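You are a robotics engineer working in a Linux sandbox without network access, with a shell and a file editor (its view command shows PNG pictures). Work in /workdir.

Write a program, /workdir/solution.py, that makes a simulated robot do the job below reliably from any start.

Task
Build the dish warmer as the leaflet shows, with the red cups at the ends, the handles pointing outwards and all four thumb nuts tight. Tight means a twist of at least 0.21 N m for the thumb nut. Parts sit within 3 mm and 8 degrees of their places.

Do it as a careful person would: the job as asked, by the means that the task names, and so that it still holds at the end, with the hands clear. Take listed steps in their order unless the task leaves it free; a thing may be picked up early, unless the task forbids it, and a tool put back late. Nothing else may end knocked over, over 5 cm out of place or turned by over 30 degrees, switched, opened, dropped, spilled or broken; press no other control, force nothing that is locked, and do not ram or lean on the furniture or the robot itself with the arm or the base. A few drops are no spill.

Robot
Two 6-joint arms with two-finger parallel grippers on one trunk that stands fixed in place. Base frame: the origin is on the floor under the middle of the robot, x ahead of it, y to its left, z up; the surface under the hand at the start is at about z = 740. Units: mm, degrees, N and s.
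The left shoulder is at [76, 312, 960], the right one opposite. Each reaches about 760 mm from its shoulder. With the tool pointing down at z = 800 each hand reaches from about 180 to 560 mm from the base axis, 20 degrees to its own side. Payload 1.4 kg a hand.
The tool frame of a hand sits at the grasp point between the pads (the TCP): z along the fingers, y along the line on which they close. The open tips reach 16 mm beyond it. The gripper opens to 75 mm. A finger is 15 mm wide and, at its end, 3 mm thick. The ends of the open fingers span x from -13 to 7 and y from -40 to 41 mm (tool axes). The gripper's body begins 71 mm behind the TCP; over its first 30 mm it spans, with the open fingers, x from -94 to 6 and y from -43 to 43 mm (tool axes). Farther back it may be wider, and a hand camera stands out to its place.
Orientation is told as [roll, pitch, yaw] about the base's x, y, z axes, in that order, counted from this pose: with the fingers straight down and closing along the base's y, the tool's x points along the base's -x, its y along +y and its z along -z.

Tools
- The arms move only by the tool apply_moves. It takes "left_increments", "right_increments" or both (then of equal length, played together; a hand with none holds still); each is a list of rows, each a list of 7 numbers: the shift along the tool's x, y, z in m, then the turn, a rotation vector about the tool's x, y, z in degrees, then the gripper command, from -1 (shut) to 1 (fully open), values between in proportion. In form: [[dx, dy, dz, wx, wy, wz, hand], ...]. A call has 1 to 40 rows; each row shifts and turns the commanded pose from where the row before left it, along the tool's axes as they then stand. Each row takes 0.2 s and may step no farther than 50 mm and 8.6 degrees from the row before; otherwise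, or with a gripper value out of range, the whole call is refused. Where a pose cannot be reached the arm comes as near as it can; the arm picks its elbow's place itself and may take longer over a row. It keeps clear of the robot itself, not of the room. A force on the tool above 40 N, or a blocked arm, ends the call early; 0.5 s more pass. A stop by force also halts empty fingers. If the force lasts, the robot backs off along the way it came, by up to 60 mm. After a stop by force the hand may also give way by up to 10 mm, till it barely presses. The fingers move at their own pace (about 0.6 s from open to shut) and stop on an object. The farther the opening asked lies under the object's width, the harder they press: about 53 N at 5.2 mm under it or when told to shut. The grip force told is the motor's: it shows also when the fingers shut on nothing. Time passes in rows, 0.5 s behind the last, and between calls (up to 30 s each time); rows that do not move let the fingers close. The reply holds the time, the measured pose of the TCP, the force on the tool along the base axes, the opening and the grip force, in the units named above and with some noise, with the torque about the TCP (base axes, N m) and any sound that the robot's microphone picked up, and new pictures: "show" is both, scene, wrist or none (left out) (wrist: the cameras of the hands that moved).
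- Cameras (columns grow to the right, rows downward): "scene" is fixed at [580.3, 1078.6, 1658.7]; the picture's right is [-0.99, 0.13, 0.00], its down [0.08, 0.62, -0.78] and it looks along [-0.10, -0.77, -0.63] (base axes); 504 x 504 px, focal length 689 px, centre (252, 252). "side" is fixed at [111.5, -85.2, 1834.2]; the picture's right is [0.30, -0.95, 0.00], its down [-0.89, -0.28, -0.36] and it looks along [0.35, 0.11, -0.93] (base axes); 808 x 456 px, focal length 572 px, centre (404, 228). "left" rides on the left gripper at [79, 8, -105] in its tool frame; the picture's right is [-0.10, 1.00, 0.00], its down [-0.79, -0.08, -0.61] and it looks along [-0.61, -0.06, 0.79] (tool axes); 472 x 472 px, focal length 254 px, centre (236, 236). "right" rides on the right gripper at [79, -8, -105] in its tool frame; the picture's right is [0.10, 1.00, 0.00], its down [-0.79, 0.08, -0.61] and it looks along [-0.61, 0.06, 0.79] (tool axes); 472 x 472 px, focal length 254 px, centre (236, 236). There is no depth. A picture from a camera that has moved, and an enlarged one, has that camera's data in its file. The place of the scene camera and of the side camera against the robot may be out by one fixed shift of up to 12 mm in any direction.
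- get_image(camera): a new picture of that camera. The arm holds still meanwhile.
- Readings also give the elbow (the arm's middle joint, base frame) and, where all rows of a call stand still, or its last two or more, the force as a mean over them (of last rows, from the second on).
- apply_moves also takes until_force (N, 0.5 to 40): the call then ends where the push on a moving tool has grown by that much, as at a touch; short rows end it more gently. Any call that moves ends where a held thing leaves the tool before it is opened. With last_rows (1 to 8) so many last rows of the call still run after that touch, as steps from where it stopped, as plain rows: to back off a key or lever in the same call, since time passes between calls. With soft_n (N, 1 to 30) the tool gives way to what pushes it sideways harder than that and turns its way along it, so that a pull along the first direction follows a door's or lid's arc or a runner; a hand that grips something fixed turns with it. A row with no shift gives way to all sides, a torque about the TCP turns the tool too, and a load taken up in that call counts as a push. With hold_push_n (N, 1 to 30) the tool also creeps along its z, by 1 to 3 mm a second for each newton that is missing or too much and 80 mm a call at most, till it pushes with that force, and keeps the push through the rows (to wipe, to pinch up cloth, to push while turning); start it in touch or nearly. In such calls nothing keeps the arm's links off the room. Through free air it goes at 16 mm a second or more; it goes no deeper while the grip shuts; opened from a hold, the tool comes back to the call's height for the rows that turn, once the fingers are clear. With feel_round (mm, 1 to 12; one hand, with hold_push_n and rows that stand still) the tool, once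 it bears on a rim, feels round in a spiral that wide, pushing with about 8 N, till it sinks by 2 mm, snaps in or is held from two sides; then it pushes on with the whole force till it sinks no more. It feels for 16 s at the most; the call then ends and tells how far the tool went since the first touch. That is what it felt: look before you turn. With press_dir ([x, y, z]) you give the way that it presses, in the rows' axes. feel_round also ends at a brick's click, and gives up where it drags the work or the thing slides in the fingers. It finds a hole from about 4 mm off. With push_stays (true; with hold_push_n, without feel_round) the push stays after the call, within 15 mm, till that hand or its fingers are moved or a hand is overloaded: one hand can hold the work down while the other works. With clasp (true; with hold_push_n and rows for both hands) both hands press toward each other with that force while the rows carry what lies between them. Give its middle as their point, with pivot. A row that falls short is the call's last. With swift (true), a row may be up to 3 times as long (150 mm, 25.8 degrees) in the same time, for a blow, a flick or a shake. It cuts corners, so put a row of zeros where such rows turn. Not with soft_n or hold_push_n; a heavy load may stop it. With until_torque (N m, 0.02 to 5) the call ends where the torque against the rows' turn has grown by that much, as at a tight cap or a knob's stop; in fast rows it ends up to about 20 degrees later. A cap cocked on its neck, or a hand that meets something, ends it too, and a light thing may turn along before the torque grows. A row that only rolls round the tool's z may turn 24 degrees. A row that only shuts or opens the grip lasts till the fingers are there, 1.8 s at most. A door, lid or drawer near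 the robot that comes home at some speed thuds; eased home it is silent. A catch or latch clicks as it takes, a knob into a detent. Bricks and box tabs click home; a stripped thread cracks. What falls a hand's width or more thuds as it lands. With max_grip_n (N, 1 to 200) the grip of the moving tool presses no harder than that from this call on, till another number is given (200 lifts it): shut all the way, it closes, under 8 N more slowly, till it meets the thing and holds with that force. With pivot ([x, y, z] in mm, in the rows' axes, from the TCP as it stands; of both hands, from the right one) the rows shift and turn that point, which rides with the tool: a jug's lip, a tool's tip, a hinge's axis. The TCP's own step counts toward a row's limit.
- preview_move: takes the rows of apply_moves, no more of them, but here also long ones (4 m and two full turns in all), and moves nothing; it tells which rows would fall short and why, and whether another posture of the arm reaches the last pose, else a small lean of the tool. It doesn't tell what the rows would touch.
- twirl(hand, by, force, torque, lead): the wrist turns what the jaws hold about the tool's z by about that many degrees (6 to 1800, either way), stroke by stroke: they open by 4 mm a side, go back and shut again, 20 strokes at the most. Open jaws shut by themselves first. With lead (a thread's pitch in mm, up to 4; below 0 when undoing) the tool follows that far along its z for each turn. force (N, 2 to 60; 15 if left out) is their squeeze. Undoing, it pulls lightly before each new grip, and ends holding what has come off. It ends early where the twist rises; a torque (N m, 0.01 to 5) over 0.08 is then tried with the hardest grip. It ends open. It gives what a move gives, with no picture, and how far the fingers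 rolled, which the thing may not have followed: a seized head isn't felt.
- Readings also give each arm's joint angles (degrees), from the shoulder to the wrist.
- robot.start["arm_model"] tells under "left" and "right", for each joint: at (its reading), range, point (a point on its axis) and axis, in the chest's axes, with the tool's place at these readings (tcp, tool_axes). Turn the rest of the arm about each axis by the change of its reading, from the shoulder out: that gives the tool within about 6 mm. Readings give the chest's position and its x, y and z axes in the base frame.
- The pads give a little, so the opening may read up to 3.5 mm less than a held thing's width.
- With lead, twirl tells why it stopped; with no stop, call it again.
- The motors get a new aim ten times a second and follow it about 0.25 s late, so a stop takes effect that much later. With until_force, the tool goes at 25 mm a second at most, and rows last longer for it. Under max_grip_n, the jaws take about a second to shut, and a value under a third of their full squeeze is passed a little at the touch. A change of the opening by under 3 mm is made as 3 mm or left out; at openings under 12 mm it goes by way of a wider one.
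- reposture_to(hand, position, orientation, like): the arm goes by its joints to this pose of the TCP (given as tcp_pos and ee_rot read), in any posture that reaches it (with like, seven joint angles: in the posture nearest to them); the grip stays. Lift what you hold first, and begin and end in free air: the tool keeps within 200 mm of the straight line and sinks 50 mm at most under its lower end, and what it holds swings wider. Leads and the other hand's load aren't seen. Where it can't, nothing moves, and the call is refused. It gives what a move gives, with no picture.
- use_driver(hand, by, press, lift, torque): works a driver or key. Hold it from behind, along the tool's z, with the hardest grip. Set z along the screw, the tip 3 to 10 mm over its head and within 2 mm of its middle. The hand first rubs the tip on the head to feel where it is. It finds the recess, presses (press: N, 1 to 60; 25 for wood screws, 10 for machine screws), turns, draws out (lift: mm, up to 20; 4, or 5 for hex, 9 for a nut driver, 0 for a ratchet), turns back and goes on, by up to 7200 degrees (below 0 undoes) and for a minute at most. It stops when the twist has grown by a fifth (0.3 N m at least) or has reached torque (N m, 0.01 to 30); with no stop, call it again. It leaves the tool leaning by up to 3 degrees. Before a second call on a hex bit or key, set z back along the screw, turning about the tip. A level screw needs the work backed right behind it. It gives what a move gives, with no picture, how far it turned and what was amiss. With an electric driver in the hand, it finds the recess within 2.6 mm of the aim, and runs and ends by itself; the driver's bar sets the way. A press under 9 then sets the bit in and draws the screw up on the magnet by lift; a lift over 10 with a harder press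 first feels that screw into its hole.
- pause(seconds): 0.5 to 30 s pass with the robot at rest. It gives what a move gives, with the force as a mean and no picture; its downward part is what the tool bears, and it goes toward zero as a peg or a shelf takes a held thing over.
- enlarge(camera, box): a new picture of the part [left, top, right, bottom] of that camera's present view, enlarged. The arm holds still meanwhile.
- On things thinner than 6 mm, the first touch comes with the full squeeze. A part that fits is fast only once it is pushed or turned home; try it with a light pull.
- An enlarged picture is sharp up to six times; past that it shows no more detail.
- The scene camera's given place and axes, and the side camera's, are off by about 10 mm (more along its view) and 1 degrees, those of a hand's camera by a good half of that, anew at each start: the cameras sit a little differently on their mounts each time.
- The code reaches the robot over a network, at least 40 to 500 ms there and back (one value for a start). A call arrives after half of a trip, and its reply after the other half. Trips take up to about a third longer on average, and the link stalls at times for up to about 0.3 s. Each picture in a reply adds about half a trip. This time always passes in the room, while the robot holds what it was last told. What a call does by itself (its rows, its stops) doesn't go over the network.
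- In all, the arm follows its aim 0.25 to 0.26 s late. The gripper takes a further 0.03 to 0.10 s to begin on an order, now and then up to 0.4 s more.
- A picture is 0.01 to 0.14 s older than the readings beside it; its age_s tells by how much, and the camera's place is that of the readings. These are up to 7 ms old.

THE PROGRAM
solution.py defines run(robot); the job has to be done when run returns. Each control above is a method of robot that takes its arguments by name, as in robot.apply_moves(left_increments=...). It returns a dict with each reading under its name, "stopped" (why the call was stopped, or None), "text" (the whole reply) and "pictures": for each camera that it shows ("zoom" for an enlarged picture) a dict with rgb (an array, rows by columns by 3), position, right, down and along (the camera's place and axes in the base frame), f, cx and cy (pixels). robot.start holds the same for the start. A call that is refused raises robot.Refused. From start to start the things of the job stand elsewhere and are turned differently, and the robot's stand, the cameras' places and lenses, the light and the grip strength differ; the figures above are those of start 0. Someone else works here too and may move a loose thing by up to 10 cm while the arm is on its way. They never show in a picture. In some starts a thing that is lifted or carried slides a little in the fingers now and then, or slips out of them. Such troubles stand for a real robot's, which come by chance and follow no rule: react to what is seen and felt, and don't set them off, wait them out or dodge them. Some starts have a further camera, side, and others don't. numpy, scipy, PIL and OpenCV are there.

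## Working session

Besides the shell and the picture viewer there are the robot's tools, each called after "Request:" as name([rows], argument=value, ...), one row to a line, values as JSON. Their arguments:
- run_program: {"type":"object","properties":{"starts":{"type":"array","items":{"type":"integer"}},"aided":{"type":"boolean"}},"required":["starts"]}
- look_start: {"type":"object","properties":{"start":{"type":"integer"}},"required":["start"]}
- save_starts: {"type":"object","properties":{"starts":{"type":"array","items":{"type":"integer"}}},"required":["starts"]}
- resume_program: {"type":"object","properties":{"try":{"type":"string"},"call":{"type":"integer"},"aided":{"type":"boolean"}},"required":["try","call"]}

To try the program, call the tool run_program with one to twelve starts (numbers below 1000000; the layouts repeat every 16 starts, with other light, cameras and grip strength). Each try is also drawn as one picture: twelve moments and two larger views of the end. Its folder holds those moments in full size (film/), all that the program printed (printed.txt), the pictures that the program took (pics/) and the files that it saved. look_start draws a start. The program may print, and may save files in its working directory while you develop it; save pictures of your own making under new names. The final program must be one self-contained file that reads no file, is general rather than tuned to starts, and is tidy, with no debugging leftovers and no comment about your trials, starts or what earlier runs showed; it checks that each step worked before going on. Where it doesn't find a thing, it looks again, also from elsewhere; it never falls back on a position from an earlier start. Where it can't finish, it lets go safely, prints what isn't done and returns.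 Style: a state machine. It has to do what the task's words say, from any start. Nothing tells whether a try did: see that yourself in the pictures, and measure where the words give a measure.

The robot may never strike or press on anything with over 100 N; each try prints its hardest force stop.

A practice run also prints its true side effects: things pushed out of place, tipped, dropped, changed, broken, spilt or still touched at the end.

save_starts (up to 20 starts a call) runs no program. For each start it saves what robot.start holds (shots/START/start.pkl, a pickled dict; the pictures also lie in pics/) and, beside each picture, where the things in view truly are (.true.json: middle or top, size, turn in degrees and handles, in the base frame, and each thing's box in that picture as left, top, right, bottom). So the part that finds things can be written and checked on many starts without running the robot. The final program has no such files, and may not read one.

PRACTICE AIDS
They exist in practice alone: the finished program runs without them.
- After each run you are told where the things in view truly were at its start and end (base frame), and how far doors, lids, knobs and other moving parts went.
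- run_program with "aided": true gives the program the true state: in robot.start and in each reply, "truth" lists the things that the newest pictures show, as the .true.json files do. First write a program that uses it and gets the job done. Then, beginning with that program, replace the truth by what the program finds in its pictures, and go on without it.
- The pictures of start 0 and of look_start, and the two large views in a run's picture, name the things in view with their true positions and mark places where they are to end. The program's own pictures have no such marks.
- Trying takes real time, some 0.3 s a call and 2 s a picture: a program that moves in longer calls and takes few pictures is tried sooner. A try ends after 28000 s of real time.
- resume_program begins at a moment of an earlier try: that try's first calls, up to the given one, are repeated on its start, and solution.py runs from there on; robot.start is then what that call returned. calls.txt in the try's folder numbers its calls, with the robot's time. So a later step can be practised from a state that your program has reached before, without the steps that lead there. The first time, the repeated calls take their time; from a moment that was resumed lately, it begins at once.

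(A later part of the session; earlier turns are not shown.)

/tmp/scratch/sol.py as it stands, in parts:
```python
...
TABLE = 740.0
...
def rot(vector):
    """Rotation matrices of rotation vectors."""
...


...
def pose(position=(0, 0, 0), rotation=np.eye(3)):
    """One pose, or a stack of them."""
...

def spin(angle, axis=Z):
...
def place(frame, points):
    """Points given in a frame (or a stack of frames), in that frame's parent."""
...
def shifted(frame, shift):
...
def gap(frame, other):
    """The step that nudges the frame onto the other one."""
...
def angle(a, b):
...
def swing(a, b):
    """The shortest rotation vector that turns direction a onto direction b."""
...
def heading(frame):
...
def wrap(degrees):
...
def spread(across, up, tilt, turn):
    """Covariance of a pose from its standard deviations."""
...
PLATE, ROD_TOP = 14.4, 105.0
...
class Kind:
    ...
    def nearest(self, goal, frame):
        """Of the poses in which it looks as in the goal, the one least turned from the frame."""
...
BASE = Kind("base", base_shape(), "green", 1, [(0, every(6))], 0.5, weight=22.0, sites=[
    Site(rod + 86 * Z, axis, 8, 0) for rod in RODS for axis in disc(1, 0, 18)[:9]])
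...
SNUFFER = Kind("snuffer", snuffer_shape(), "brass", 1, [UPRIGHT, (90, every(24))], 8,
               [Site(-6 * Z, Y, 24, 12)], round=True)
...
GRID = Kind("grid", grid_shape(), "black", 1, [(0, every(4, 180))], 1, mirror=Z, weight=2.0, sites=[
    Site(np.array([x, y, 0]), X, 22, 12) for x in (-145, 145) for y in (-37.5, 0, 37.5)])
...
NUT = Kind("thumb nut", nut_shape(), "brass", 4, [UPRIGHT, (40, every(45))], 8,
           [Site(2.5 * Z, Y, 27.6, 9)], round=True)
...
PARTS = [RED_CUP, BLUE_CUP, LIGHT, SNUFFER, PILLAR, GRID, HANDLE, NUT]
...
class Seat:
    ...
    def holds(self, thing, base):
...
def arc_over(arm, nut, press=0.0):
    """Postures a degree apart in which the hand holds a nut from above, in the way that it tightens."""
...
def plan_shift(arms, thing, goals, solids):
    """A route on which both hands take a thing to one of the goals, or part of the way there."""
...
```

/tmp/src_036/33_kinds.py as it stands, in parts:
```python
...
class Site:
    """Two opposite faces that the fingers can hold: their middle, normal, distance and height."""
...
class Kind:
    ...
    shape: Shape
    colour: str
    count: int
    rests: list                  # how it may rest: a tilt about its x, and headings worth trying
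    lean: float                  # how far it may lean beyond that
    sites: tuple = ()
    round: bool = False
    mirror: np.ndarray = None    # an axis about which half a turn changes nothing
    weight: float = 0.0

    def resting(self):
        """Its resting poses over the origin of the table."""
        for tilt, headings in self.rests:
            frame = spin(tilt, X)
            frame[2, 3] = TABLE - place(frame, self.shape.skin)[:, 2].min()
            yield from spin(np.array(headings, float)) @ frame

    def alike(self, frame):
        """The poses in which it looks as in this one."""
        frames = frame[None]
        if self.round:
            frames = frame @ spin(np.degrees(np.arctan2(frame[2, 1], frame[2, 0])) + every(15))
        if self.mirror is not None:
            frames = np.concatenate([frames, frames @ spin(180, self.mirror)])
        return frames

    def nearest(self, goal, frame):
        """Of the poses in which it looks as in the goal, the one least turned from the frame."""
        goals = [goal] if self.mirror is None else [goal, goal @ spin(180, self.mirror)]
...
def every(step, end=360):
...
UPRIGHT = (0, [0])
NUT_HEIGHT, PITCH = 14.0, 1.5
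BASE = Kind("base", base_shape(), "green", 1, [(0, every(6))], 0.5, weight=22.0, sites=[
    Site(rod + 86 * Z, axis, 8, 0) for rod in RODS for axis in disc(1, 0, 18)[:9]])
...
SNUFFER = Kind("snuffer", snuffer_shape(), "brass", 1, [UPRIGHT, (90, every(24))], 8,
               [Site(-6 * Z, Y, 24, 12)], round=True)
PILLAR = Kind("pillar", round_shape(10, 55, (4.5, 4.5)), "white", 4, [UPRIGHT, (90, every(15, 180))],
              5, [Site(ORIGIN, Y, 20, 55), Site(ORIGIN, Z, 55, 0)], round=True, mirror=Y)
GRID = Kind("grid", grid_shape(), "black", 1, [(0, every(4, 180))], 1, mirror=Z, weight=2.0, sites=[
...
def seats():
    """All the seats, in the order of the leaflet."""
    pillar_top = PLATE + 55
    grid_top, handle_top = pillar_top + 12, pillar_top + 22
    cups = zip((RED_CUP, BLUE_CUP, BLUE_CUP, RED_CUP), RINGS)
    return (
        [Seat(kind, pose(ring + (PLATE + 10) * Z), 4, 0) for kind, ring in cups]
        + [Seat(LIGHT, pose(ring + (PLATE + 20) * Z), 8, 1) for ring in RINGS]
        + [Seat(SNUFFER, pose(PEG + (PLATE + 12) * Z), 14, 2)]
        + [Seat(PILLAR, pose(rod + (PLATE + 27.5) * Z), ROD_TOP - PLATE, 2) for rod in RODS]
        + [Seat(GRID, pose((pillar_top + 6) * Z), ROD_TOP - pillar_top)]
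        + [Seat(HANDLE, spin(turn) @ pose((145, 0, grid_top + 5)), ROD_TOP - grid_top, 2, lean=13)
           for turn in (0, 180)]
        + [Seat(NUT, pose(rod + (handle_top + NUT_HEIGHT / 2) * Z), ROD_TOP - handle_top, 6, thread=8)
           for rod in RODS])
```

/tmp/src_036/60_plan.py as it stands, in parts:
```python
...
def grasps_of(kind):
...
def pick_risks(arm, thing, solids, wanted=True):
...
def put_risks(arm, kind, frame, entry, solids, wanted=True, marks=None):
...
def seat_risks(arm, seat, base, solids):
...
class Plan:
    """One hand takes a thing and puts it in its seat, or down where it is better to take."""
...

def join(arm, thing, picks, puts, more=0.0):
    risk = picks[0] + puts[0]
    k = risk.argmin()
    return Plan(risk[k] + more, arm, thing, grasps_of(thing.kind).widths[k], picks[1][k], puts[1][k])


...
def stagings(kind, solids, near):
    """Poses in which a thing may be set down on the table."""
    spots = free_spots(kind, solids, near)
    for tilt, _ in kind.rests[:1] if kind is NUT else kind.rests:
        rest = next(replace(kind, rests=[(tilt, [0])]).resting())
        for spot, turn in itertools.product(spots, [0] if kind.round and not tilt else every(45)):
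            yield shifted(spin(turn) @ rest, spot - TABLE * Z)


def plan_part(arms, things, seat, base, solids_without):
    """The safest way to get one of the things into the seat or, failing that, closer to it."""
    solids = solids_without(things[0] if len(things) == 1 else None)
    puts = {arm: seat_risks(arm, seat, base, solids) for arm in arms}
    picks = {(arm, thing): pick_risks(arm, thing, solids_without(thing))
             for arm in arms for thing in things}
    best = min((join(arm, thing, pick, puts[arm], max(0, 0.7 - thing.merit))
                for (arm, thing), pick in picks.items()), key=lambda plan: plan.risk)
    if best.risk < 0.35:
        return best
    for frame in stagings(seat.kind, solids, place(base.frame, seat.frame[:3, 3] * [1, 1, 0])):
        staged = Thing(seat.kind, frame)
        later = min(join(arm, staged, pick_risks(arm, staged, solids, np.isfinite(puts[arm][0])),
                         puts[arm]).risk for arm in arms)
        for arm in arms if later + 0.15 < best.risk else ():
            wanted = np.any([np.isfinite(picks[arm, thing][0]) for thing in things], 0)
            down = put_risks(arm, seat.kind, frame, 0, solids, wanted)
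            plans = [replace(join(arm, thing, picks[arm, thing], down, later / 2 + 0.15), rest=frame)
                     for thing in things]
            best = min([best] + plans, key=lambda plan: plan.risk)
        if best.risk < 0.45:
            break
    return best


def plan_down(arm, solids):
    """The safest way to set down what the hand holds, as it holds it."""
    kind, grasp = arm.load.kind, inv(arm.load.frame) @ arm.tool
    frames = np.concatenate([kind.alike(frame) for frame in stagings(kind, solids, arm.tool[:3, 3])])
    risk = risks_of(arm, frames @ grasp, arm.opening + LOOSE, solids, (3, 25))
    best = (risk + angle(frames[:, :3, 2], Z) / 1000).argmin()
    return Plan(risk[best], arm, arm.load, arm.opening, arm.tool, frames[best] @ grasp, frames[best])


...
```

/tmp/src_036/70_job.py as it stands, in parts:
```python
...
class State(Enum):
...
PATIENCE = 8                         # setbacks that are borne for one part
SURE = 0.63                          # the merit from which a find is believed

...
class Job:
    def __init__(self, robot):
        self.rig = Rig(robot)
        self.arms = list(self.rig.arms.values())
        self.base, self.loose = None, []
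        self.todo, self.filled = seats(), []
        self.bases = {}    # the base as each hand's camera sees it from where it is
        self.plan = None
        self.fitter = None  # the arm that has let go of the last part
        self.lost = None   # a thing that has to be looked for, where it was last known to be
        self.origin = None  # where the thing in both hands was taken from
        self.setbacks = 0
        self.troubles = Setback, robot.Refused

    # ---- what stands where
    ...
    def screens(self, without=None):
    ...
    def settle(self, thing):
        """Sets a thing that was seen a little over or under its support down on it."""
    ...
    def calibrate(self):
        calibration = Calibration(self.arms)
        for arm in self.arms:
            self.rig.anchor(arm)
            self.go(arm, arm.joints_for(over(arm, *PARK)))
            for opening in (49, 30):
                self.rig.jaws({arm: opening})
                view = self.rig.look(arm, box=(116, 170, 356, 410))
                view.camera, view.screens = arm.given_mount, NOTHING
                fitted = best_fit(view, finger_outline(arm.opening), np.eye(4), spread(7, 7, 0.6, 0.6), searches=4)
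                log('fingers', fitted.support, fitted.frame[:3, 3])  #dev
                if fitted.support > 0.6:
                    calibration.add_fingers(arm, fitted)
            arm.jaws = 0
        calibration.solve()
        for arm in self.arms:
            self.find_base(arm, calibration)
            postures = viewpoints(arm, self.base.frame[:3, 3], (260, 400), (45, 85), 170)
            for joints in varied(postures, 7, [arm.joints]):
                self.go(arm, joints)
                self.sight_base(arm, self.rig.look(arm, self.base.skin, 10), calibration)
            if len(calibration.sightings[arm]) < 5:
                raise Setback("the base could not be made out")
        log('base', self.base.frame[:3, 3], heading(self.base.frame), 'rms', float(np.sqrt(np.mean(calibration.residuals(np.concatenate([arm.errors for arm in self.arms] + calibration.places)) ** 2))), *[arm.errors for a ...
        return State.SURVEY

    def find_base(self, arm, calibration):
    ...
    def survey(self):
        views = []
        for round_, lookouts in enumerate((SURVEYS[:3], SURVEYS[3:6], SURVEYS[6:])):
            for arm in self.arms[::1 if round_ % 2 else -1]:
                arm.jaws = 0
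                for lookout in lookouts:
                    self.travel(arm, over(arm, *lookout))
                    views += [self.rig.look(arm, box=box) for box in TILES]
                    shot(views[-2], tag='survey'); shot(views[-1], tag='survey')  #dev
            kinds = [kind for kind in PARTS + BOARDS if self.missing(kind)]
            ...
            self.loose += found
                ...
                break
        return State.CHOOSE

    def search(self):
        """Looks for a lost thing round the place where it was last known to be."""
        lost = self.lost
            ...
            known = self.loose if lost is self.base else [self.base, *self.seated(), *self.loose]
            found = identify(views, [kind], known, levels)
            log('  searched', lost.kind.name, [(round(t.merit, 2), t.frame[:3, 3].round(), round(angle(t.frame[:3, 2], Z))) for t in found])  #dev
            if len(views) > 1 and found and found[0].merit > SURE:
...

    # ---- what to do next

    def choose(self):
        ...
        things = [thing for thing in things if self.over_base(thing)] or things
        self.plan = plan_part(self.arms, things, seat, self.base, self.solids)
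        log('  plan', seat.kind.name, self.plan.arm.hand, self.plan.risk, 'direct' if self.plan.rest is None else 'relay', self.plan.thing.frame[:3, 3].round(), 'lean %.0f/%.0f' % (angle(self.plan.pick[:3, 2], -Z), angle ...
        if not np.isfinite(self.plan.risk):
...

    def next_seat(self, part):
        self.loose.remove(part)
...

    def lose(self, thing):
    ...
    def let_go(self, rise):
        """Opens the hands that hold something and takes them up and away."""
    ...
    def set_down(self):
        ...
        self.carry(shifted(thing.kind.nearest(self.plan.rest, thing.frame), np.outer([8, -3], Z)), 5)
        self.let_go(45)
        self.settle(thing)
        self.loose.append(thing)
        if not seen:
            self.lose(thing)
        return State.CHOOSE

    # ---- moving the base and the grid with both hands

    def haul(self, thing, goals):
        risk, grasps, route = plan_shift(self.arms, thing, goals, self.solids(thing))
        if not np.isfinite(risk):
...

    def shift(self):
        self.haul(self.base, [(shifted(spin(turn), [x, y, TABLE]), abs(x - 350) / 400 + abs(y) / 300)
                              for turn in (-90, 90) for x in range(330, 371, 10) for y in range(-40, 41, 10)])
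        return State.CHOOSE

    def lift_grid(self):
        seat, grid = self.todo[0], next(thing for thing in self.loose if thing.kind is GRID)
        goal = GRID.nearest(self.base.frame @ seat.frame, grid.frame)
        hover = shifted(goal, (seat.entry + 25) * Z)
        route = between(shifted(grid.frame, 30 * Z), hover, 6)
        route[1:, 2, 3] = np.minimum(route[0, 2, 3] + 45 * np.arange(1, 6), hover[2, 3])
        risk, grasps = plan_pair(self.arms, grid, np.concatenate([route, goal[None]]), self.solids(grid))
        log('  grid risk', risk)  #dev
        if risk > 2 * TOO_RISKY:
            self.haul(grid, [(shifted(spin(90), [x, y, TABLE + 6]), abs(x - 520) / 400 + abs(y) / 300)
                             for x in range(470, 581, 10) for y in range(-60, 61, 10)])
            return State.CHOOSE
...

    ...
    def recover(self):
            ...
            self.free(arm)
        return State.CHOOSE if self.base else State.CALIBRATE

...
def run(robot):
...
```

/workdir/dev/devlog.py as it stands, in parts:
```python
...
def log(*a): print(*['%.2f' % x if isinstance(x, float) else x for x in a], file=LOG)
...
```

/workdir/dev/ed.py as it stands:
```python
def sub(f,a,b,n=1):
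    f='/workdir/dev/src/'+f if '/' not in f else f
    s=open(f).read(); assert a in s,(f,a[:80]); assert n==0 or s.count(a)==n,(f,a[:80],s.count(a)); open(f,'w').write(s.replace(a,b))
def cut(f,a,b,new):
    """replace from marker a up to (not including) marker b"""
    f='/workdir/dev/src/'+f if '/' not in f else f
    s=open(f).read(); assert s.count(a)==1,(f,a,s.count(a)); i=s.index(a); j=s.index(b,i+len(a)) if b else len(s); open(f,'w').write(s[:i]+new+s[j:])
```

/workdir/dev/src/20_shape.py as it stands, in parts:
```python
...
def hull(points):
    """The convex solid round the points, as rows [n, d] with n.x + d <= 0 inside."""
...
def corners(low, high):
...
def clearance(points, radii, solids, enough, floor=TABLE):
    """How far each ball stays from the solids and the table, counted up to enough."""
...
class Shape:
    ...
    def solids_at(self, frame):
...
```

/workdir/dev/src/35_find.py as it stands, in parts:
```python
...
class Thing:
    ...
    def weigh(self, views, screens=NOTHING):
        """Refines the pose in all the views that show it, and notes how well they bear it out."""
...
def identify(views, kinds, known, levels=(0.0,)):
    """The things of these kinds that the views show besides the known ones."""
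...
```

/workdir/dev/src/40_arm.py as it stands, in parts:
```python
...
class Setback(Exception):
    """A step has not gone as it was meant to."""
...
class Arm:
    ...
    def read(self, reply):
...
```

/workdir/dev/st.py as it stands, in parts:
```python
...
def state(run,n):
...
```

```bash
cd /workdir; python3 - <<'EOF'
exec(open('dev/ed.py').read())
f='60_plan.py'
cut(f,'def plan_part(','def plan_down(','''def plan_part(arms, things, seat, base, solids_without, detour):
    """The safest way to get one of the things into the seat, or its first step if it takes up to three."""
    solids = solids_without(things[0] if len(things) == 1 else None)
    puts = {arm: seat_risks(arm, seat, base, solids) for arm in arms}
    picks = {(arm, thing): pick_risks(arm, thing, solids_without(thing))
             for arm in arms for thing in things}
    best = min((join(arm, thing, pick, puts[arm], max(0, 0.7 - thing.merit))
                for (arm, thing), pick in picks.items()), key=lambda plan: plan.risk)
    if best.risk < 0.2 + detour:
        return best
    staged = [Thing(seat.kind, frame) for frame in
              stagings(seat.kind, solids, place(base.frame, seat.frame[:3, 3] * [1, 1, 0]))]
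    onward = {arm: puts[arm][0] for arm in arms}    # the risk that is left for each grasp
    for good_enough in (0.45, 0.9):
        ahead = dict(onward)
        for thing in staged:
            later = detour + min(
                (pick_risks(arm, thing, solids, np.isfinite(ahead[arm]))[0] + ahead[arm]).min()
                for arm in arms) / 2
            for arm in arms if later < best.risk else ():
                down = put_risks(arm, seat.kind, thing.frame, 0, solids)
                onward[arm] = np.minimum(onward[arm], down[0] + later)
                best = min([best] + [join(arm, one, picks[arm, one], down, later, thing.frame)
                                     for one in things], key=lambda plan: plan.risk)
            if best.risk < good_enough:
                return best
        if best.risk < 0.9:
            break
    return best


def plan_aside(arms, thing, solids, taken):
    """The safest way to set a thing down clear of the solids that are to take its place."""
    picks = {arm: pick_risks(arm, thing, solids) for arm in arms}
    solids = np.concatenate([solids, taken])
    plans = [join(arm, thing, picks[arm], put_risks(arm, thing.kind, frame, 0, solids), 0.002 * k, frame)
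             for k, frame in enumerate(stagings(thing.kind, solids, thing.frame[:3, 3])) for arm in arms]
    return min(plans, key=lambda plan: plan.risk)


''')
sub(f,'''def join(arm, thing, picks, puts, more=0.0):
    risk = picks[0] + puts[0]
    k = risk.argmin()
    return Plan(risk[k] + more, arm, thing, grasps_of(thing.kind).widths[k], picks[1][k], puts[1][k])
''','''def join(arm, thing, picks, puts, more, rest=None):
    risk = picks[0] + puts[0]
    k = risk.argmin()
    return Plan(risk[k] + more, arm, thing, grasps_of(thing.kind).widths[k], picks[1][k], puts[1][k], rest)
''')
EOF
cat > /tmp/a.py <<'EOF'
exec(open('/workdir/dev/st.py').read())
job=state('036_start43',268)
t=[t for t in job.loose if t.kind is SNUFFER][0]
for k in range(4):
    t0=time.time()
    p=plan_part(job.arms,[t],job.todo[0],job.base,job.solids,0.15)
    print(p.arm.hand,p.risk,angle(p.pick[:3,2],-Z),angle(p.put[:3,2],-Z),p.rest,time.time()-t0)
    if p.rest is None: break
    t.frame=p.rest
EOF
python3 /tmp/a.py
```

```text
left inf 89.99999999999946 0.0 None 2.317183256149292
```

```bash
cd /workdir; cat > /tmp/a.py <<'EOF'
exec(open('/workdir/dev/st.py').read())
job=state('036_start43',268)
t=[t for t in job.loose if t.kind is SNUFFER][0]
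solids=job.solids(t); g=grasps_of(SNUFFER)
def show(r):
    k=np.flatnonzero(np.isfinite(r)); p=sorted(set(k//5))
    return ' '.join('%.0f:%.2f'%(wrap(7.5*q),r[5*q:5*q+5].min()) for q in p)
seat=job.todo[0]
for arm in job.arms: print(arm.hand,'seat',show(seat_risks(arm,seat,job.base,solids)[0]))
print('pick',show(pick_risks(job.arms[1],t,solids)[0]))
fs=list(stagings(SNUFFER,solids,place(job.base.frame, seat.frame[:3, 3] * [1, 1, 0])))
for f in fs[:13]:
    th=Thing(SNUFFER,f); print(f[:3,3].round(),f[:3,2].round(2))
    for arm in job.arms:
        print('  ',arm.hand,'pick',show(pick_risks(arm,th,solids)[0])); print('  ',arm.hand,'put ',show(put_risks(arm,SNUFFER,f,0,solids)[0]))
EOF
python3 /tmp/a.py | cut -c1-250
```

```text
left seat 0:0.00 8:0.00 15:0.01 22:0.07 -45:0.25 -38:0.03 -30:0.02 -22:0.01 -15:0.01 -8:0.00
right seat 0:0.00 8:0.00 15:0.01 22:0.02 -45:0.35 -38:0.05 -30:0.02 -22:0.01 -15:0.00 -8:0.00
pick 82:0.36 90:0.20 98:0.20 105:0.24 112:0.31 -128:0.36 -120:0.31 -112:0.26 -105:0.24 -98:0.38
[480. -15. 752.] [0. 0. 1.]
   left pick 0:0.15 8:0.12 15:0.12 22:0.13 30:0.16 38:0.18 -45:0.18 -38:0.15 -30:0.13 -22:0.11 -15:0.13
   left put  0:0.05 8:0.03 15:0.03 22:0.03 30:0.03 38:0.04 -45:0.06 -38:0.03 -30:0.02 -22:0.02 -15:0.04 -8:0.13
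   right pick 0:0.11 8:0.10 15:0.12 22:0.12 30:0.16 38:0.17 -45:0.17 -38:0.15 -30:0.13 -22:0.11 -15:0.11 -8:0.14
   right put  0:0.03 8:0.02 15:0.02 22:0.02 30:0.03 38:0.04 -45:0.04 -38:0.03 -30:0.02 -22:0.02 -15:0.02 -8:0.04
[480.  60. 752.] [0. 0. 1.]
   left pick 0:0.07 8:0.08 15:0.10 22:0.11 30:0.15 -45:0.18 -38:0.15 -30:0.12 -22:0.10 -15:0.09 -8:0.09
   left put  0:0.01 8:0.01 15:0.01 22:0.02 30:0.02 -45:0.06 -38:0.03 -30:0.02 -22:0.01 -15:0.01 -8:0.01
   right pick 15:0.25 22:0.21 30:0.22 38:0.22 -45:0.17 -38:0.15 -30:0.13 -22:0.14
   right put  8:0.19 15:0.13 22:0.10 30:0.08 38:0.08 -45:0.05 -38:0.03 -30:0.02 -22:0.04
[480. -90. 752.] [0. 0. 1.]
   left pick 22:0.26 30:0.22 38:0.21 -45:0.18 -38:0.16 -30:0.14 -22:0.23
   left put  22:0.12 30:0.08 38:0.07 -45:0.07 -38:0.04 -30:0.03 -22:0.11
   right pick 0:0.07 8:0.08 15:0.10 22:0.11 30:0.15 38:0.17 -45:0.18 -38:0.15 -30:0.12 -22:0.10 -15:0.09 -8:0.08
   right put  0:0.01 8:0.00 15:0.01 22:0.02 30:0.02 38:0.03 -45:0.05 -38:0.03 -30:0.02 -22:0.01 -15:0.01 -8:0.01
[ 480. -165.  752.] [0. 0. 1.]
   left pick -45:0.22 -38:0.28
   left put  -45:0.11 -38:0.14
   right pick 0:0.06 8:0.07 15:0.10 22:0.11 30:0.15 -45:0.20 -38:0.15 -30:0.12 -22:0.10 -15:0.09 -8:0.07
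   right put  0:0.00 8:0.00 15:0.01 22:0.02 30:0.02 -45:0.11 -38:0.03 -30:0.02 -22:0.01 -15:0.01 -8:0.00
[345. 240. 752.] [0. 0. 1.]
   left pick 0:0.06 8:0.07 15:0.09 22:0.11 30:0.15 38:0.16 -45:0.20 -38:0.18 -30:0.17 -22:0.12 -15:0.10 -8:0.08
   left put  0:0.00 8:0.00 15:0.01 22:0.01 30:0.02 38:0.03 -45:0.08 -38:0.06 -30:0.05 -22:0.03 -15:0.02 -8:0.01
   right pick -45:0.24 -38:0.18 -30:0.39
   right put  -45:0.06 -38:0.05 -30:0.25
[480. -15. 752.] [ 0. -1.  0.]
   left pick 112:0.50 120:0.40 128:0.40 -135:0.08 -128:0.06 -120:0.06 -112:0.06 -105:0.10 -98:0.14 -90:0.13
   left put  105:0.30 112:0.28 120:0.25 128:0.26 -135:0.09 -128:0.04 -120:0.03 -112:0.03 -105:0.04 -98:0.07 -90:0.06 -82:0.25
   right pick 45:0.07 52:0.06 60:0.05 68:0.05 75:0.07 82:0.13 90:0.11 98:0.23
   right put  45:0.07 52:0.04 60:0.03 68:0.02 75:0.03 82:0.06 90:0.05 98:0.12
[480. -15. 752.] [ 0.71 -0.71  0.  ]
   left pick -120:0.05 -112:0.05 -105:0.07 -98:0.36
   left put  -120:0.02 -112:0.02 -105:0.02 -98:0.14
   right pick 52:0.54 60:0.34 68:0.24 75:0.14 82:0.10 90:0.08 98:0.07 105:0.07 -120:0.09 -112:0.08 -105:0.09 -98:0.11 -90:0.10 -82:0.14 -75:0.21 -68:0.30
   right put  52:0.32 60:0.19 68:0.12 75:0.07 82:0.04 90:0.03 98:0.03 105:0.03 -120:0.05 -112:0.04 -105:0.04 -98:0.05 -90:0.04 -82:0.07 -75:0.11 -68:0.17 -60:0.27
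[480. -15. 752.] [ 1. -0.  0.]
   left pick -120:0.06 -112:0.05 -105:0.08 -98:0.15 -90:0.26
   left put  -120:0.03 -112:0.02 -105:0.03 -98:0.07 -90:0.11
   right pick -120:0.05 -112:0.04 -105:0.05 -98:0.12 -90:0.16
   right put  -120:0.02 -112:0.01 -105:0.02 -98:0.04 -90:0.07
[480. -15. 752.] [0.71 0.71 0.  ]
   left pick 60:0.37 68:0.26 75:0.18 82:0.13 90:0.10 98:0.14 105:0.24 -120:0.25 -112:0.23 -105:0.18 -98:0.13 -90:0.10 -82:0.15 -75:0.22 -68:0.32
   left put  52:0.39 60:0.22 68:0.14 75:0.10 82:0.06 90:0.04 98:0.07 105:0.13 -120:0.13 -112:0.12 -105:0.09 -98:0.06 -90:0.05 -82:0.07 -75:0.12 -68:0.19 -60:0.31
   right pick -120:0.05 -112:0.04 -105:0.05 -98:0.12
   right put  -120:0.02 -112:0.01 -105:0.01 -98:0.04
[480. -15. 752.] [0. 1. 0.]
   left pick 45:0.08 52:0.06 60:0.06 68:0.07 75:0.15 82:0.14 90:0.16 -68:0.64
   left put  45:0.09 52:0.04 60:0.03 68:0.03 75:0.06 82:0.07 90:0.07 -75:0.38 -68:0.39 -60:0.45
   right pick -135:0.08 -128:0.06 -120:0.05 -112:0.05 -105:0.06 -98:0.12 -90:0.11 -82:0.19
   right put  120:0.48 -135:0.07 -128:0.03 -120:0.02 -112:0.02 -105:0.02 -98:0.04 -90:0.05 -82:0.10 -75:0.35
[480. -15. 752.] [-0.71  0.71  0.  ]
   left pick 60:0.05 68:0.05 75:0.10
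   left put  60:0.03 68:0.02 75:0.04
   right pick 60:0.09 68:0.08 75:0.09 82:0.12 90:0.10 98:0.14 105:0.21 112:0.32 -120:0.36 -112:0.25 -105:0.17 -98:0.11 -90:0.08 -82:0.07 -75:0.07
   right put  60:0.05 68:0.04 75:0.04 82:0.05 90:0.04 98:0.07 105:0.11 112:0.18 120:0.29 -128:0.38 -120:0.21 -112:0.14 -105:0.08 -98:0.05 -90:0.03 -82:0.03 -75:0.03
[480. -15. 752.] [-1.  0.  0.]
   left pick 60:0.06 68:0.06 75:0.12 82:0.17
   left put  60:0.03 68:0.02 75:0.05 82:0.08 90:0.21
   right pick 60:0.05 68:0.05 75:0.06 82:0.15 90:0.23
   right put  60:0.03 68:0.02 75:0.02 82:0.07 90:0.09
[480. -15. 752.] [-0.71 -0.71  0.  ]
   left pick 60:0.23 68:0.23 75:0.18 82:0.13 90:0.10 98:0.15 105:0.22 112:0.34 -120:0.42 -112:0.27 -105:0.19 -98:0.13 -90:0.10 -82:0.14 -75:0.21
   left put  60:0.12 68:0.12 75:0.09 82:0.06 90:0.05 98:0.08 105:0.12 112:0.20 120:0.38 -128:0.49 -120:0.24 -112:0.15 -105:0.10 -98:0.06 -90:0.04 -82:0.07 -75:0.11
   right pick 60:0.05 68:0.04 75:0.06 82:0.24
   right put  60:0.02 68:0.01 75:0.02 82:0.09
```

```bash
cd /workdir; python3 - <<'EOF'
exec(open('dev/ed.py').read())
f='33_kinds.py'
sub(f,'''    weight: float = 0.0

''','''    weight: float = 0.0
    stands: tuple = (0,)         # the tilts at which it may be set down

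    def on_table(self, frame):
        return shifted(frame, (TABLE - place(frame, self.shape.skin)[:, 2].min()) * Z)

    def righted(self, frame):
        """The pose into which it rocks back if it is set down leaning."""
        if angle(frame[:3, 2], Z) < 45:
            frame = pose(frame[:3, 3], rot(swing(frame[:3, 2], Z)) @ frame[:3, :3])
        return self.on_table(frame)

''')
sub(f,'''            frame = spin(tilt, X)
            frame[2, 3] = TABLE - place(frame, self.shape.skin)[:, 2].min()
            yield from spin(np.array(headings, float)) @ frame
''','''            yield from spin(np.array(headings, float)) @ self.on_table(spin(tilt, X))
''')
sub(f,"[Site(-6 * Z, Y, 24, 12)], round=True)","[Site(-6 * Z, Y, 24, 12)], round=True, stands=(0, 20, 90))")
sub(f,"round=True, mirror=Y)","round=True, mirror=Y, stands=(0, 90))")
sub(f,"NUT_HEIGHT, PITCH = 14.0, 1.5\n","")
sub(f,"(handle_top + NUT_HEIGHT / 2)","(handle_top + 7)")
f='60_plan.py'
cut(f,"    for tilt, _ in kind.rests[:1]","def plan_part(",'''    for tilt, spot in itertools.product(kind.stands, spots):
        for turn in [0] if kind.round and not tilt else every(45):
            yield kind.on_table(shifted(spin(turn) @ spin(tilt, X), spot))


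''')
sub(f,'''    staged = [Thing(seat.kind, frame) for frame in
              stagings(seat.kind, solids, place(base.frame, seat.frame[:3, 3] * [1, 1, 0]))]
''','')
sub(f,'''        for thing in staged:
            later = detour + min(
                (pick_risks(arm, thing, solids,''','''        for frame in stagings(seat.kind, solids, place(base.frame, seat.frame[:3, 3] * [1, 1, 0])):
            staged = Thing(seat.kind, seat.kind.righted(frame))
            later = detour + min(
                (pick_risks(arm, staged, solids,''')
sub(f,"put_risks(arm, seat.kind, thing.frame, 0, solids)","put_risks(arm, seat.kind, frame, 0, solids)")
sub(f,'''[join(arm, one, picks[arm, one], down, later, thing.frame)
                                     for one in things]''','''[join(arm, thing, picks[arm, thing], down, later, frame)
                                     for thing in things]''')
EOF
cat > /tmp/a.py <<'EOF'
exec(open('/workdir/dev/st.py').read())
job=state('036_start43',268)
t=[t for t in job.loose if t.kind is SNUFFER][0]
for k in range(4):
    t0=time.time()
    p=plan_part(job.arms,[t],job.todo[0],job.base,job.solids,0.15*(k+1))
    print(p.arm.hand,p.risk,angle(p.pick[:3,2],-Z),angle(p.put[:3,2],-Z),p.rest,time.time()-t0)
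    if p.rest is None: break
    t.frame=SNUFFER.righted(p.rest)
EOF
python3 /tmp/a.py
```

```text
right 0.5568569511219221 14.99999999999997 14.999999999999996 [[  1.   0.   0. 480.]
 [  0.   0.  -1. -15.]
 [  0.   1.   0. 752.]
 [  0.   0.   0.   1.]] 13.42301869392395
right 0.4462073710388732 44.999999999999986 25.000000000000004 [[  -1.     -0.      0.    480.  ]
 [   0.     -0.94    0.34 -165.  ]
 [   0.      0.34    0.94  755.38]
 [   0.      0.      0.      1.  ]] 5.29599404335022
right 0.06173732238784926 0.0 0.0 None 0.2534158229827881
```

```bash
cd /workdir; python3 - <<'EOF'
exec(open('dev/ed.py').read())
f='70_job.py'
sub(f,'''        self.setbacks = 0
        self.troubles = Setback, robot.Refused
''','''        self.setbacks = self.relays = 0    # how often the next part has failed, and been set down
        self.onward = State.CALIBRATE      # where to go on after a setback
        self.troubles = Setback, robot.Refused, ArithmeticError, ValueError, cv2.error
''')
sub(f,"*[arm.errors for arm in self.arms])  #dev\n        return State.SURVEY","*[arm.errors for arm in self.arms])  #dev\n        self.onward = State.SURVEY\n        return State.SURVEY")
sub(f,'''                break
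        return State.CHOOSE

    def search''','''                break
        self.onward = State.CHOOSE
        return State.CHOOSE

    def search''')
sub(f,"        return State.CHOOSE if self.base else State.CALIBRATE","        return self.onward")
sub(f,"        self.setbacks = 0\n        for arm","        self.setbacks = self.relays = 0\n        for arm")
sub(f,"seat, self.base, self.solids)\n","seat, self.base, self.solids, 0.15 * (1 + self.relays))\n")
sub(f,'''        self.let_go(45)
        self.settle(thing)
        self.loose.append(thing)
        if not seen:
            self.lose(thing)
        return State.CHOOSE
''','''        self.let_go(45)
        thing.frame = thing.kind.righted(thing.frame)
        self.settle(thing)
        self.loose.append(thing)
        self.relays += 1
        if not seen:
            self.lose(thing)
        if self.relays > PATIENCE:
            raise Setback(f"the {thing.kind.name} gets no nearer to its seat")
        return State.CHOOSE
''')
cut(f,"    def shift(self):","    def lift_grid",'''    def shift(self):
        """Brings the base to where both hands can work on it, once that place is clear."""
        goals = [(shifted(spin(turn), [x, y, TABLE]), abs(x - 350) / 400 + abs(y) / 300)
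                 for turn in (-90, 90) for x in range(330, 371, 10) for y in range(-40, 41, 10)]
        parts = [thing for thing in self.loose if thing.kind in PARTS and not thing.kind.weight]
        rooms = np.array([[clearance(part.skin, 0, BASE.shape.solids_at(frame), 30, -np.inf).min()
                           for part in parts] for frame, _ in goals])
        best = (np.maximum(ELBOW_ROOM - rooms, 0).sum(1) / 20 + [cost for _, cost in goals]).argmin()
        if rooms[best].min(initial=np.inf) < ELBOW_ROOM - 5:
            part = parts[rooms[best].argmin()]
            taken = hull(corners((260, -210, TABLE), (430, 210, TABLE + PLATE)))
            return self.start(plan_aside(self.arms, part, self.solids(part), taken[None]))
        self.haul(self.base, goals)
        return State.CHOOSE

''')
cut(f,"        self.plan = plan_part(","    def next_seat",'''        detour = 0.15 * (1 + self.relays)
        return self.start(plan_part(self.arms, things, seat, self.base, self.solids, detour))

    def start(self, plan):
        log('  plan', plan.thing.kind.name, plan.arm.hand, plan.risk, 'direct' if plan.rest is None else 'relay', plan.thing.frame[:3, 3].round(), 'lean %.0f/%.0f' % (angle(plan.pick[:3, 2], -Z), angle(plan.put[:3, 2], -Z)), 'put', plan.put[:3, 3].round())  #dev
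        if not np.isfinite(plan.risk):
            self.lose(plan.thing)
            raise Setback(f"the {plan.thing.kind.name} cannot be reached")
        self.plan = plan
        return State.PICK

''')
sub(f,"SURE = 0.63  ","ELBOW_ROOM = 20.0                    # what the base wants round it where it is worked on\nSURE = 0.63  ")
sub(f,'''            found = identify(views, [kind], known, levels)
''','''            found = self.in_seat(views, kind) or identify(views, [kind], known, levels)
''')
sub(f,'''    # ---- what to do next
''','''    def in_seat(self, views, kind):
        """The part for the next seat, as a list of one, if the views show it to be there after all."""
        seat = self.todo[0]
        if kind is not seat.kind:
            return []
        part = Thing(kind, shifted(self.base.frame @ seat.frame, seat.thread * Z), spread(2, 3, 3, 1))
        part.weigh(views, self.screens())
        log('  in seat', part.merit, seat.holds(part, self.base), gap(kind.nearest(self.base.frame @ seat.frame, part.frame), part.frame))  #dev
        return [part] if part.merit > SURE and seat.holds(part, self.base) else []

    # ---- what to do next
''')
EOF
grep -n "def settle" -A12 dev/src/70_job.py | head -20
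cat > dev/dry.py <<'EOF'
"""dry run of the planners from the state after the survey: dry.py RUN:CALL ..."""
exec(open('/workdir/dev/st.py').read())
def dry(job,verbose=True):
    out=[]; worst=0
    def haul(thing,goals):
        risk,grasps,route=plan_shift(job.arms,thing,goals,job.solids(thing))
        if not np.isfinite(risk): raise Setback('cannot haul '+thing.kind.name)
        out.append('HAUL %s %.2f (%.0f,%.0f,%.0f) h%.0f'%(thing.kind.name,risk,*route[-1][:2,3],heading(route[-1]),route[0][2,3]-thing.frame[2,3])); thing.frame=route[-1]
    class Took(Exception): pass
    def take(*a): raise Took
    job.haul=haul; job.take=take; job.park=lambda a:None; job.lost=None
    globals()['log']=lambda *a: out.append('grid %.2f'%a[1]) if a[0]=='  grid risk' else None
    try:
        for _ in range(60):
            st=job.choose()
            if st is State.DONE: return True,out
            seat=job.todo[0]
            if st is State.SHIFT: st=job.shift()
            if st is State.LIFT_GRID:
                try: job.lift_grid()
                except Took:
                    g=next(t for t in job.loose if t.kind is GRID); g.frame=job.base.frame@seat.frame
            if st is State.PICK:
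                p=job.plan; t=p.thing
                if p.risk>0.25 or p.rest is not None: out.append('%s %s %.2f %.0f/%.0f%s'%(t.kind.name,p.arm.hand[0],p.risk,angle(p.pick[:3,2],-Z),angle(p.put[:3,2],-Z),'' if p.rest is None else ' relay'))
                if p.rest is None: t.frame=job.base.frame@seat.frame
                else: t.frame=t.kind.righted(p.rest); job.relays+=1
                t.merit=.8
            if st is State.TIGHTEN:
                nut=next(t for t in job.loose if t.kind is NUT and seat.holds(t,job.base)); arm=job.arms[0 if nut.frame[1,3]>0 else 1]
                n=len(arc_over(arm,nut.frame[:3,3]))
                if n<200: out.append('arc %d'%n)
                job.next_seat(nut)
    except Setback as e: out.append('SETBACK %s %s'%(e,job.lost and (job.lost.frame[:3,3].round(),job.lost.frame[:3,2].round(1))))
    return False,out
if __name__=='__main__':
    for a in sys.argv[1:]:
        a=os.path.basename(a.rstrip('/')); run,_,n=a.partition(':')
        if not n:
            L=open('/workdir/runs/%s/log.txt'%run).read(); n=L.split('== CHOOSE call ')[1].split()[0]
        t0=time.time(); ok,out=dry(state(run,int(n)))
        print(run,'L%d'%(int(run.split('start')[1])%16),'OK' if ok else 'FAIL','%.0fs'%(time.time()-t0),'; '.join(out),flush=True)
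EOF
(python3 dev/dry.py 024_start0 024_start17 031_start19 036_start37 036_start38 036_start39 > /tmp/d1.txt 2>&1 &) ; python3 dev/dry.py 036_start42 036_start43 027_start13 028_start14 031_start15; sleep 20; cat /tmp/d1.txt
```

```text
94:    def settle(self, thing):
95-        """Sets a thing that was seen a little over or under its support down on it."""
96-        thing.frame = levelled(thing)
97-        boards = solids_of(other for other in self.loose if other.kind in BOARDS and other is not thing)
98-        flat = min(angle(thing.frame[:3, 2], Z) % 90, -angle(thing.frame[:3, 2], Z) % 90) < 0.1
99-        middle = np.r_[thing.skin.mean(0)[:2], TABLE + 4][None]
100-        floor = TABLE + (8 if flat and clearance(middle, 0, boards, 1, -np.inf)[0] < 0 else 0)
101-        height = thing.skin[:, 2].min() - floor
102-        if abs(height) < 5:
103-            thing.frame = shifted(thing.frame, -height * Z)
104-
105-    # ---- going places
106-
036_start42 L10 OK 7s HAUL base 0.12 (350,0,-90) h8; grid inf; HAUL grid 0.55 (571,-8,88) h8; grid 0.32; handle r 0.28 30/30
036_start43 L11 OK 30s HAUL base 0.14 (350,-20,-90) h8; tea light l 0.26 22/22; tea light l 0.35 38/38; snuffer r 0.56 15/15 relay; snuffer r 0.45 45/25 relay; pillar l 0.59 15/15 relay; grid inf; HAUL grid 0.86 (575,-60,89) h8; grid 0.34
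027_start13 L13 OK 7s HAUL base 0.11 (350,0,-90) h8; tea light l 0.27 8/8; grid inf; HAUL grid 0.55 (573,-3,89) h8; grid 0.32; handle r 0.43 15/15 relay; handle r 0.25 30/30
028_start14 L14 OK 6s HAUL base 0.18 (350,-10,-90) h40; tea light l 0.25 15/15; grid inf; HAUL grid 0.58 (520,-40,90) h8; grid 0.32; handle r 0.41 30/30
031_start15 L15 OK 6s blue cup l 0.01 0/0 relay; HAUL base 0.21 (350,0,-90) h40; tea light l 0.26 21/30; grid inf; HAUL grid 0.74 (520,-50,90) h8; grid 0.28; handle r 0.42 15/15; handle r 0.29 30/30
Traceback (most recent call last):
  File "/workdir/dev/dry.py", line 41, in <module>
    t0=time.time(); ok,out=dry(state(run,int(n)))
                               ~~~~~^^^^^^^^^^^^
  File "<string>", line 14, in state
  File "/tmp/scratch/sol.py", line 2384, in persistent_load
    return ALLKINDS()[int(p[1:])] if p[0] == 'K' else globals()[p[1:]] if p[0] == 'C' else State[p[1:]] if p[0] == 'S' else DEV['robot'].Refused if p == 'X' else DEV['robot']
                                                      ~~~~~~~~~^^^^^^^
KeyError: 'Friction'
```

```bash
cd /workdir; (python3 dev/dry.py 031_start19 036_start37 > /tmp/d1.txt 2>&1 &) ; python3 dev/dry.py 036_start38 036_start39; sleep 5; cat /tmp/d1.txt; grep -hE "grid risk|haul" runs/036_start37/log.txt runs/036_start42/log.txt runs/035*/log.txt runs/032*/log.txt; n=$(grep -n "grid risk" runs/036_start42/log.txt | head -1 | cut -d: -f1); sed -n "$n,$((n+60))p" runs/036_start42/log.txt | cut -c1-200
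```

```text
036_start38 L6 FAIL 20s HAUL base 0.19 (330,0,-90) h40; SETBACK the pillar cannot be reached (array([568., 116., 750.]), array([-0., -1.,  0.]))
036_start39 L7 FAIL 5s blue cup l 0.01 8/8 relay; HAUL base 0.23 (340,0,-90) h40; grid inf; SETBACK cannot haul grid None
031_start19 L3 OK 9s HAUL base 0.18 (340,0,-90) h40; tea light l 0.46 30/30; grid inf; HAUL grid 0.58 (577,44,91) h8; grid 0.35; handle r 0.44 15/15 relay; handle r 0.26 23/22
036_start37 L5 OK 10s HAUL base 0.20 (350,0,90) h8; tea light l 0.27 30/30; tea light l 0.27 30/30; tea light l 0.27 30/30; tea light l 0.27 30/30; pillar l 0.43 45/0 relay; grid inf; HAUL grid 0.99 (597,-2,90) h8; grid 0.40; handle r 0.46 23/22 relay; handle r 0.29 23/23; handle r 0.86 39/45 relay
  haul 0.18 [350.   0. 740.] 90.00 height 8.00
  grid risk inf
  haul 0.83 [596.66  -2.32 746.  ] 89.71 height 8.00
  grid risk 0.36
  haul 0.11 [350.   0. 740.] -90.00 height 8.00
  grid risk inf
  haul 0.50 [570.78  -7.88 746.  ] 88.47 height 8.00
  grid risk 0.30
  grid risk inf
  haul 0.50 [570.78  -7.88 746.  ] 88.47 height 8.00
    left 11 free miss [ 1.34  3.26 -2.9   0.05  0.51  0.58] lead [ 0.1   0.39  0.15 -1.69  0.81 -0.54] F [-11.9, 4.1, 0.1] w 36.00
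    right 13 free miss [-2.26  2.36  2.2   0.    0.33  0.1 ] lead [-0.03  1.5  -0.9  -1.53  0.87  0.61] F [-12.4, -3.1, 0.5] w 36.00
    track grid sup 0.92 seen 0.40 [ 1.39  0.71 -0.63  0.07 -1.18  0.19] #187
    track grid sup 0.91 seen 0.45 [ 1.16 -0.46 -0.04 -0.3  -1.14  0.01] #188
    left 5 free miss [-2.75  1.38  0.17  0.12  0.49  0.09] lead [-0.19  1.79  0.01 -1.07 -0.86  0.86] F [-1.0, 0.6, 1.9] w 36.00
    right 5 free miss [-5.34  0.74 -2.63 -0.19  0.67  0.52] lead [-0.43  2.02 -1.11 -0.31 -0.72 -0.49] F [-7.7, -1.8, 2.7] w 36.00
    left 2 touch miss [-0.2  -0.76  1.    0.02 -0.1   0.02] lead [-0.1   1.5  -1.27 -0.7  -0.11  0.06] F [-8.4, 3.1, 1.7] w 36.00
    right 2 touch miss [ 1.1   0.23  4.69  0.1  -0.39 -0.11] lead [-0.24  1.85 -1.2  -0.82  0.81  0.7 ] F [-13.5, -2.4, 1.3] w 36.00
    left 2 touch miss [ 0.09  0.1   1.75 -0.22 -0.1  -0.07] lead [-0.17  1.67 -1.45  0.14 -0.65  0.79] F [-5.9, 2.0, 1.7] w 36.00
    right 2 touch miss [ 2.27  1.79  5.33  0.16 -0.59  0.14] lead [-0.1   1.68  1.03 -0.84  0.02 -0.77] F [0.7, 0.1, 1.9] w 36.00
    left 2 touch miss [-0.42 -1.7   1.94 -0.05 -0.1  -0.04] lead [ 0.07  1.6  -1.25  0.67  0.81  0.12] F [-3.8, 1.0, 1.4] w 36.00
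    right 2 touch miss [ 0.49  1.12  1.07  0.04 -0.18  0.03] lead [-0.34  1.38  0.76 -0.73 -0.04 -0.06] F [-7.1, -2.2, 4.0] w 36.00
    gripped [21.6, 21.6] 22
    left 2 touch miss [-1.45 -0.17 -4.   -0.29  0.52 -0.04] lead [ 0.06 -2.98 -1.3   0.46  0.52  0.19] F [0.9, 1.1, -5.7] w 21.60
    right 2 touch miss [-2.04 -0.04 -1.74 -0.28  0.54 -0.01] lead [-0.09 -2.81 -1.09 -0.02 -0.11 -0.01] F [-3.9, -1.2, -5.5] w 21.60
    weight (array([ 0.06, -2.98, -1.3 ,  0.46,  0.52,  0.19]), array([ 0.  , -0.43, -0.25, -0.16,  0.1 ,  0.  ])) (array([-0.09, -2.81, -1.09, -0.02, -0.11, -0.01]), array([-0.  , -0.41, -0.23, -0.12,
    left 1 touch miss [-1.54 -0.37 -3.82 -0.22  0.52 -0.08] lead [ 0.02 -2.97 -0.37 -1.07  1.33  0.94] F [9.8, -3.3, -5.2] w 21.60
    right 1 touch miss [-1.64 -0.62 -2.23 -0.09  0.62 -0.01] lead [-0.2  -2.97  0.94 -1.59 -0.74  0.  ] F [12.7, 3.6, -4.5] w 21.60
    weight (array([ 0.02, -2.97, -0.37, -1.07,  1.33,  0.94]), array([ 0.  , -0.43, -0.25, -0.16,  0.1 ,  0.01])) (array([-0.2 , -2.97,  0.94, -1.59, -0.74,  0.  ]), array([ 0.  , -0.41, -0.23, -0.12,
    left 16 touch miss [-3.08 -0.9  -5.37 -0.08  1.07 -0.22] lead [ 0.18 -2.95  0.79 -1.6   1.46 -0.68] F [10.6, -3.6, -5.4] w 21.60
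    right 16 touch miss [-5.39  1.19 -4.66 -0.04  1.11 -0.17] lead [-0.01 -2.64  0.27 -1.52  1.01  0.3 ] F [9.9, 3.0, -4.3] w 21.60
    weight (array([ 0.18, -2.95,  0.79, -1.6 ,  1.46, -0.68]), array([ 0.  , -0.37, -0.22, -0.15,  0.12,  0.01])) (array([-0.01, -2.64,  0.27, -1.52,  1.01,  0.3 ]), array([ 0.  , -0.36, -0.21, -0.11,
    left 2 touch miss [-1.83  0.14  2.17  0.07  0.45 -0.32] lead [ 0.01  1.3   0.44 -1.74  1.26  0.58] F [-0.9, -1.0, 2.8] w 21.60
    right 2 touch miss [-1.36 -1.81  2.83 -0.29  0.23 -0.15] lead [-0.16  1.38  0.35 -1.56  0.71 -0.76] F [-3.9, -1.1, 2.5] w 21.60
    weight (array([ 0.01,  1.3 ,  0.44, -1.74,  1.26,  0.58]), array([ 0.  , -0.37, -0.22, -0.16,  0.12,  0.01])) (array([-0.16,  1.38,  0.35, -1.56,  0.71, -0.76]), array([ 0.  , -0.36, -0.21, -0.12,
    left 5 free miss [ 1.66  0.3   1.71 -0.   -0.21  0.09] lead [ 0.07 -1.85 -0.73  0.56 -0.07 -0.02] F [-0.9, -0.2, -3.8] w 31.40
    right 5 free miss [ 0.55  1.51  0.6   0.14 -0.31  0.11] lead [-0.13 -1.78 -1.25  1.09  0.02 -0.04] F [-0.6, -0.5, -4.0] w 31.70
    track grid sup 0.92 seen 0.44 [-1.46  0.88 -0.63  0.02 -1.07 -0.05] #189
== CHOOSE call 406 t 824.00 cpu 52.87
== LIFT_GRID call 406 t 824.00 cpu 52.87
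  grid risk 0.30
    right 12 free miss [-1.32 -0.15  2.64 -0.07 -0.19  0.23] lead [-0.1  -0.58  0.92  0.29 -0.84 -0.43] F [5.9, -1.9, 2.8] w 31.70
    left 10 free miss [-5.15 -2.45 -2.31  0.1   0.55  0.05] lead [-0.67  1.62 -2.2   0.84 -0.96 -0.33] F [-9.5, 3.1, -1.7] w 36.50
    right 12 free miss [-3.36  4.6  -1.84 -0.03  0.16  0.19] lead [-0.37  1.4  -1.79 -0.46  0.74  0.39] F [-10.0, -3.6, 0.0] w 35.80
    track grid sup 0.90 seen 0.45 [-0.9   0.78 -1.09 -0.01 -0.97  0.1 ] #190
    track grid sup 0.91 seen 0.45 [-1.42 -2.84 -1.13 -0.25 -0.96 -0.32] #191
    left 5 free miss [-2.87 -1.33  2.73 -0.13 -0.2  -0.54] lead [-0.44  2.4  -0.88 -0.05 -0.69  0.51] F [0.3, -2.2, 3.0] w 36.50
    right 5 free miss [-1.4   1.95 -0.91  0.16 -0.15  0.48] lead [-0.45  1.55 -0.11 -0.03 -0.67 -0.59] F [0.3, 0.0, 2.8] w 35.80
    left 3 touch miss [-0.67 -0.98  1.75  0.07  0.02  0.05] lead [-0.39  1.5  -1.08 -1.06  0.74 -0.64] F [-10.6, 3.2, 1.5] w 36.50
    right 3 touch miss [ 1.1   2.01  5.38  0.2  -0.47 -0.28] lead [-0.41  1.87 -1.04 -0.98  0.75  0.35] F [-8.9, -2.5, 1.9] w 35.80
    left 2 touch miss [ 0.37 -2.45  2.33 -0.21 -0.28 -0.17] lead [-0.44  1.57 -0.25 -0.67 -0.78  0.87] F [-5.6, 1.2, 2.5] w 36.50
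    right 2 touch miss [-1.33  2.37  2.44  0.34 -0.17  0.35] lead [-0.43  1.91  0.01 -0.45 -0.56 -0.76] F [-0.2, 0.7, 1.9] w 35.80
    gripped [21.6, 21.6] 22
    left 19 touch miss [-0.75 -1.14 -3.33 -0.21  0.68  0.08] lead [ 0.27 -1.94  0.53 -0.75  1.45 -0.57] F [6.8, -5.0, -0.7] w 21.60
    right 19 touch miss [-0.66  1.53 -1.85 -0.2   0.68 -0.04] lead [ 0.01 -2.01  1.02 -1.35  0.98  0.5 ] F [5.7, 2.9, -2.2] w 21.60
== FIT call 416 t 850.30 cpu 53.09
    track grid sup 0.89 seen 0.38 [ 0.73 -0.22 -0.93  0.27 -1.03  0.06] #192
    in hand [   3.52 -145.11   16.75] [-0.37 -0.   -0.93]
    track base sup 0.93 seen 0.30 [ 2.3   3.15 -0.58  0.32  0.35  0.23] #193
    offset [ 3.14 -4.35 56.31] tilt 0.47
    track grid sup 0.91 seen 0.35 [ 0.69 -0.12 -0.44 -0.14 -0.97  0.02] #194
    in hand [  0.   145.13  15.8 ] [-0.37  0.   -0.93]
    track base sup 0.91 seen 0.23 [ 2.8   0.96 -0.13 -0.22  0.13 -0.23] #195
    offset [ 2.99 -4.92 57.3 ] tilt 0.28
    lowest 1.00
    left 2 free miss [-3.74 -0.74 -2.61 -0.31  1.07  0.03] lead [-0.27  0.4   0.35 -1.23 -0.03  1.12] F [-2.4, -0.1, 0.4] w 21.60
    right 2 free miss [-4.51 -1.62 -1.37 -0.09  1.25  0.03] lead [-0.09  0.62  0.43 -1.84 -0.26 -0.78] F [-0.2, 0.7, 0.8] w 21.60
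    track grid sup 0.89 seen 0.34 [ 0.32 -0.02 -0.29  0.06 -0.1   0.04] #196
    in hand [   3.44 -145.12   16.91] [-0.37 -0.   -0.93]
```

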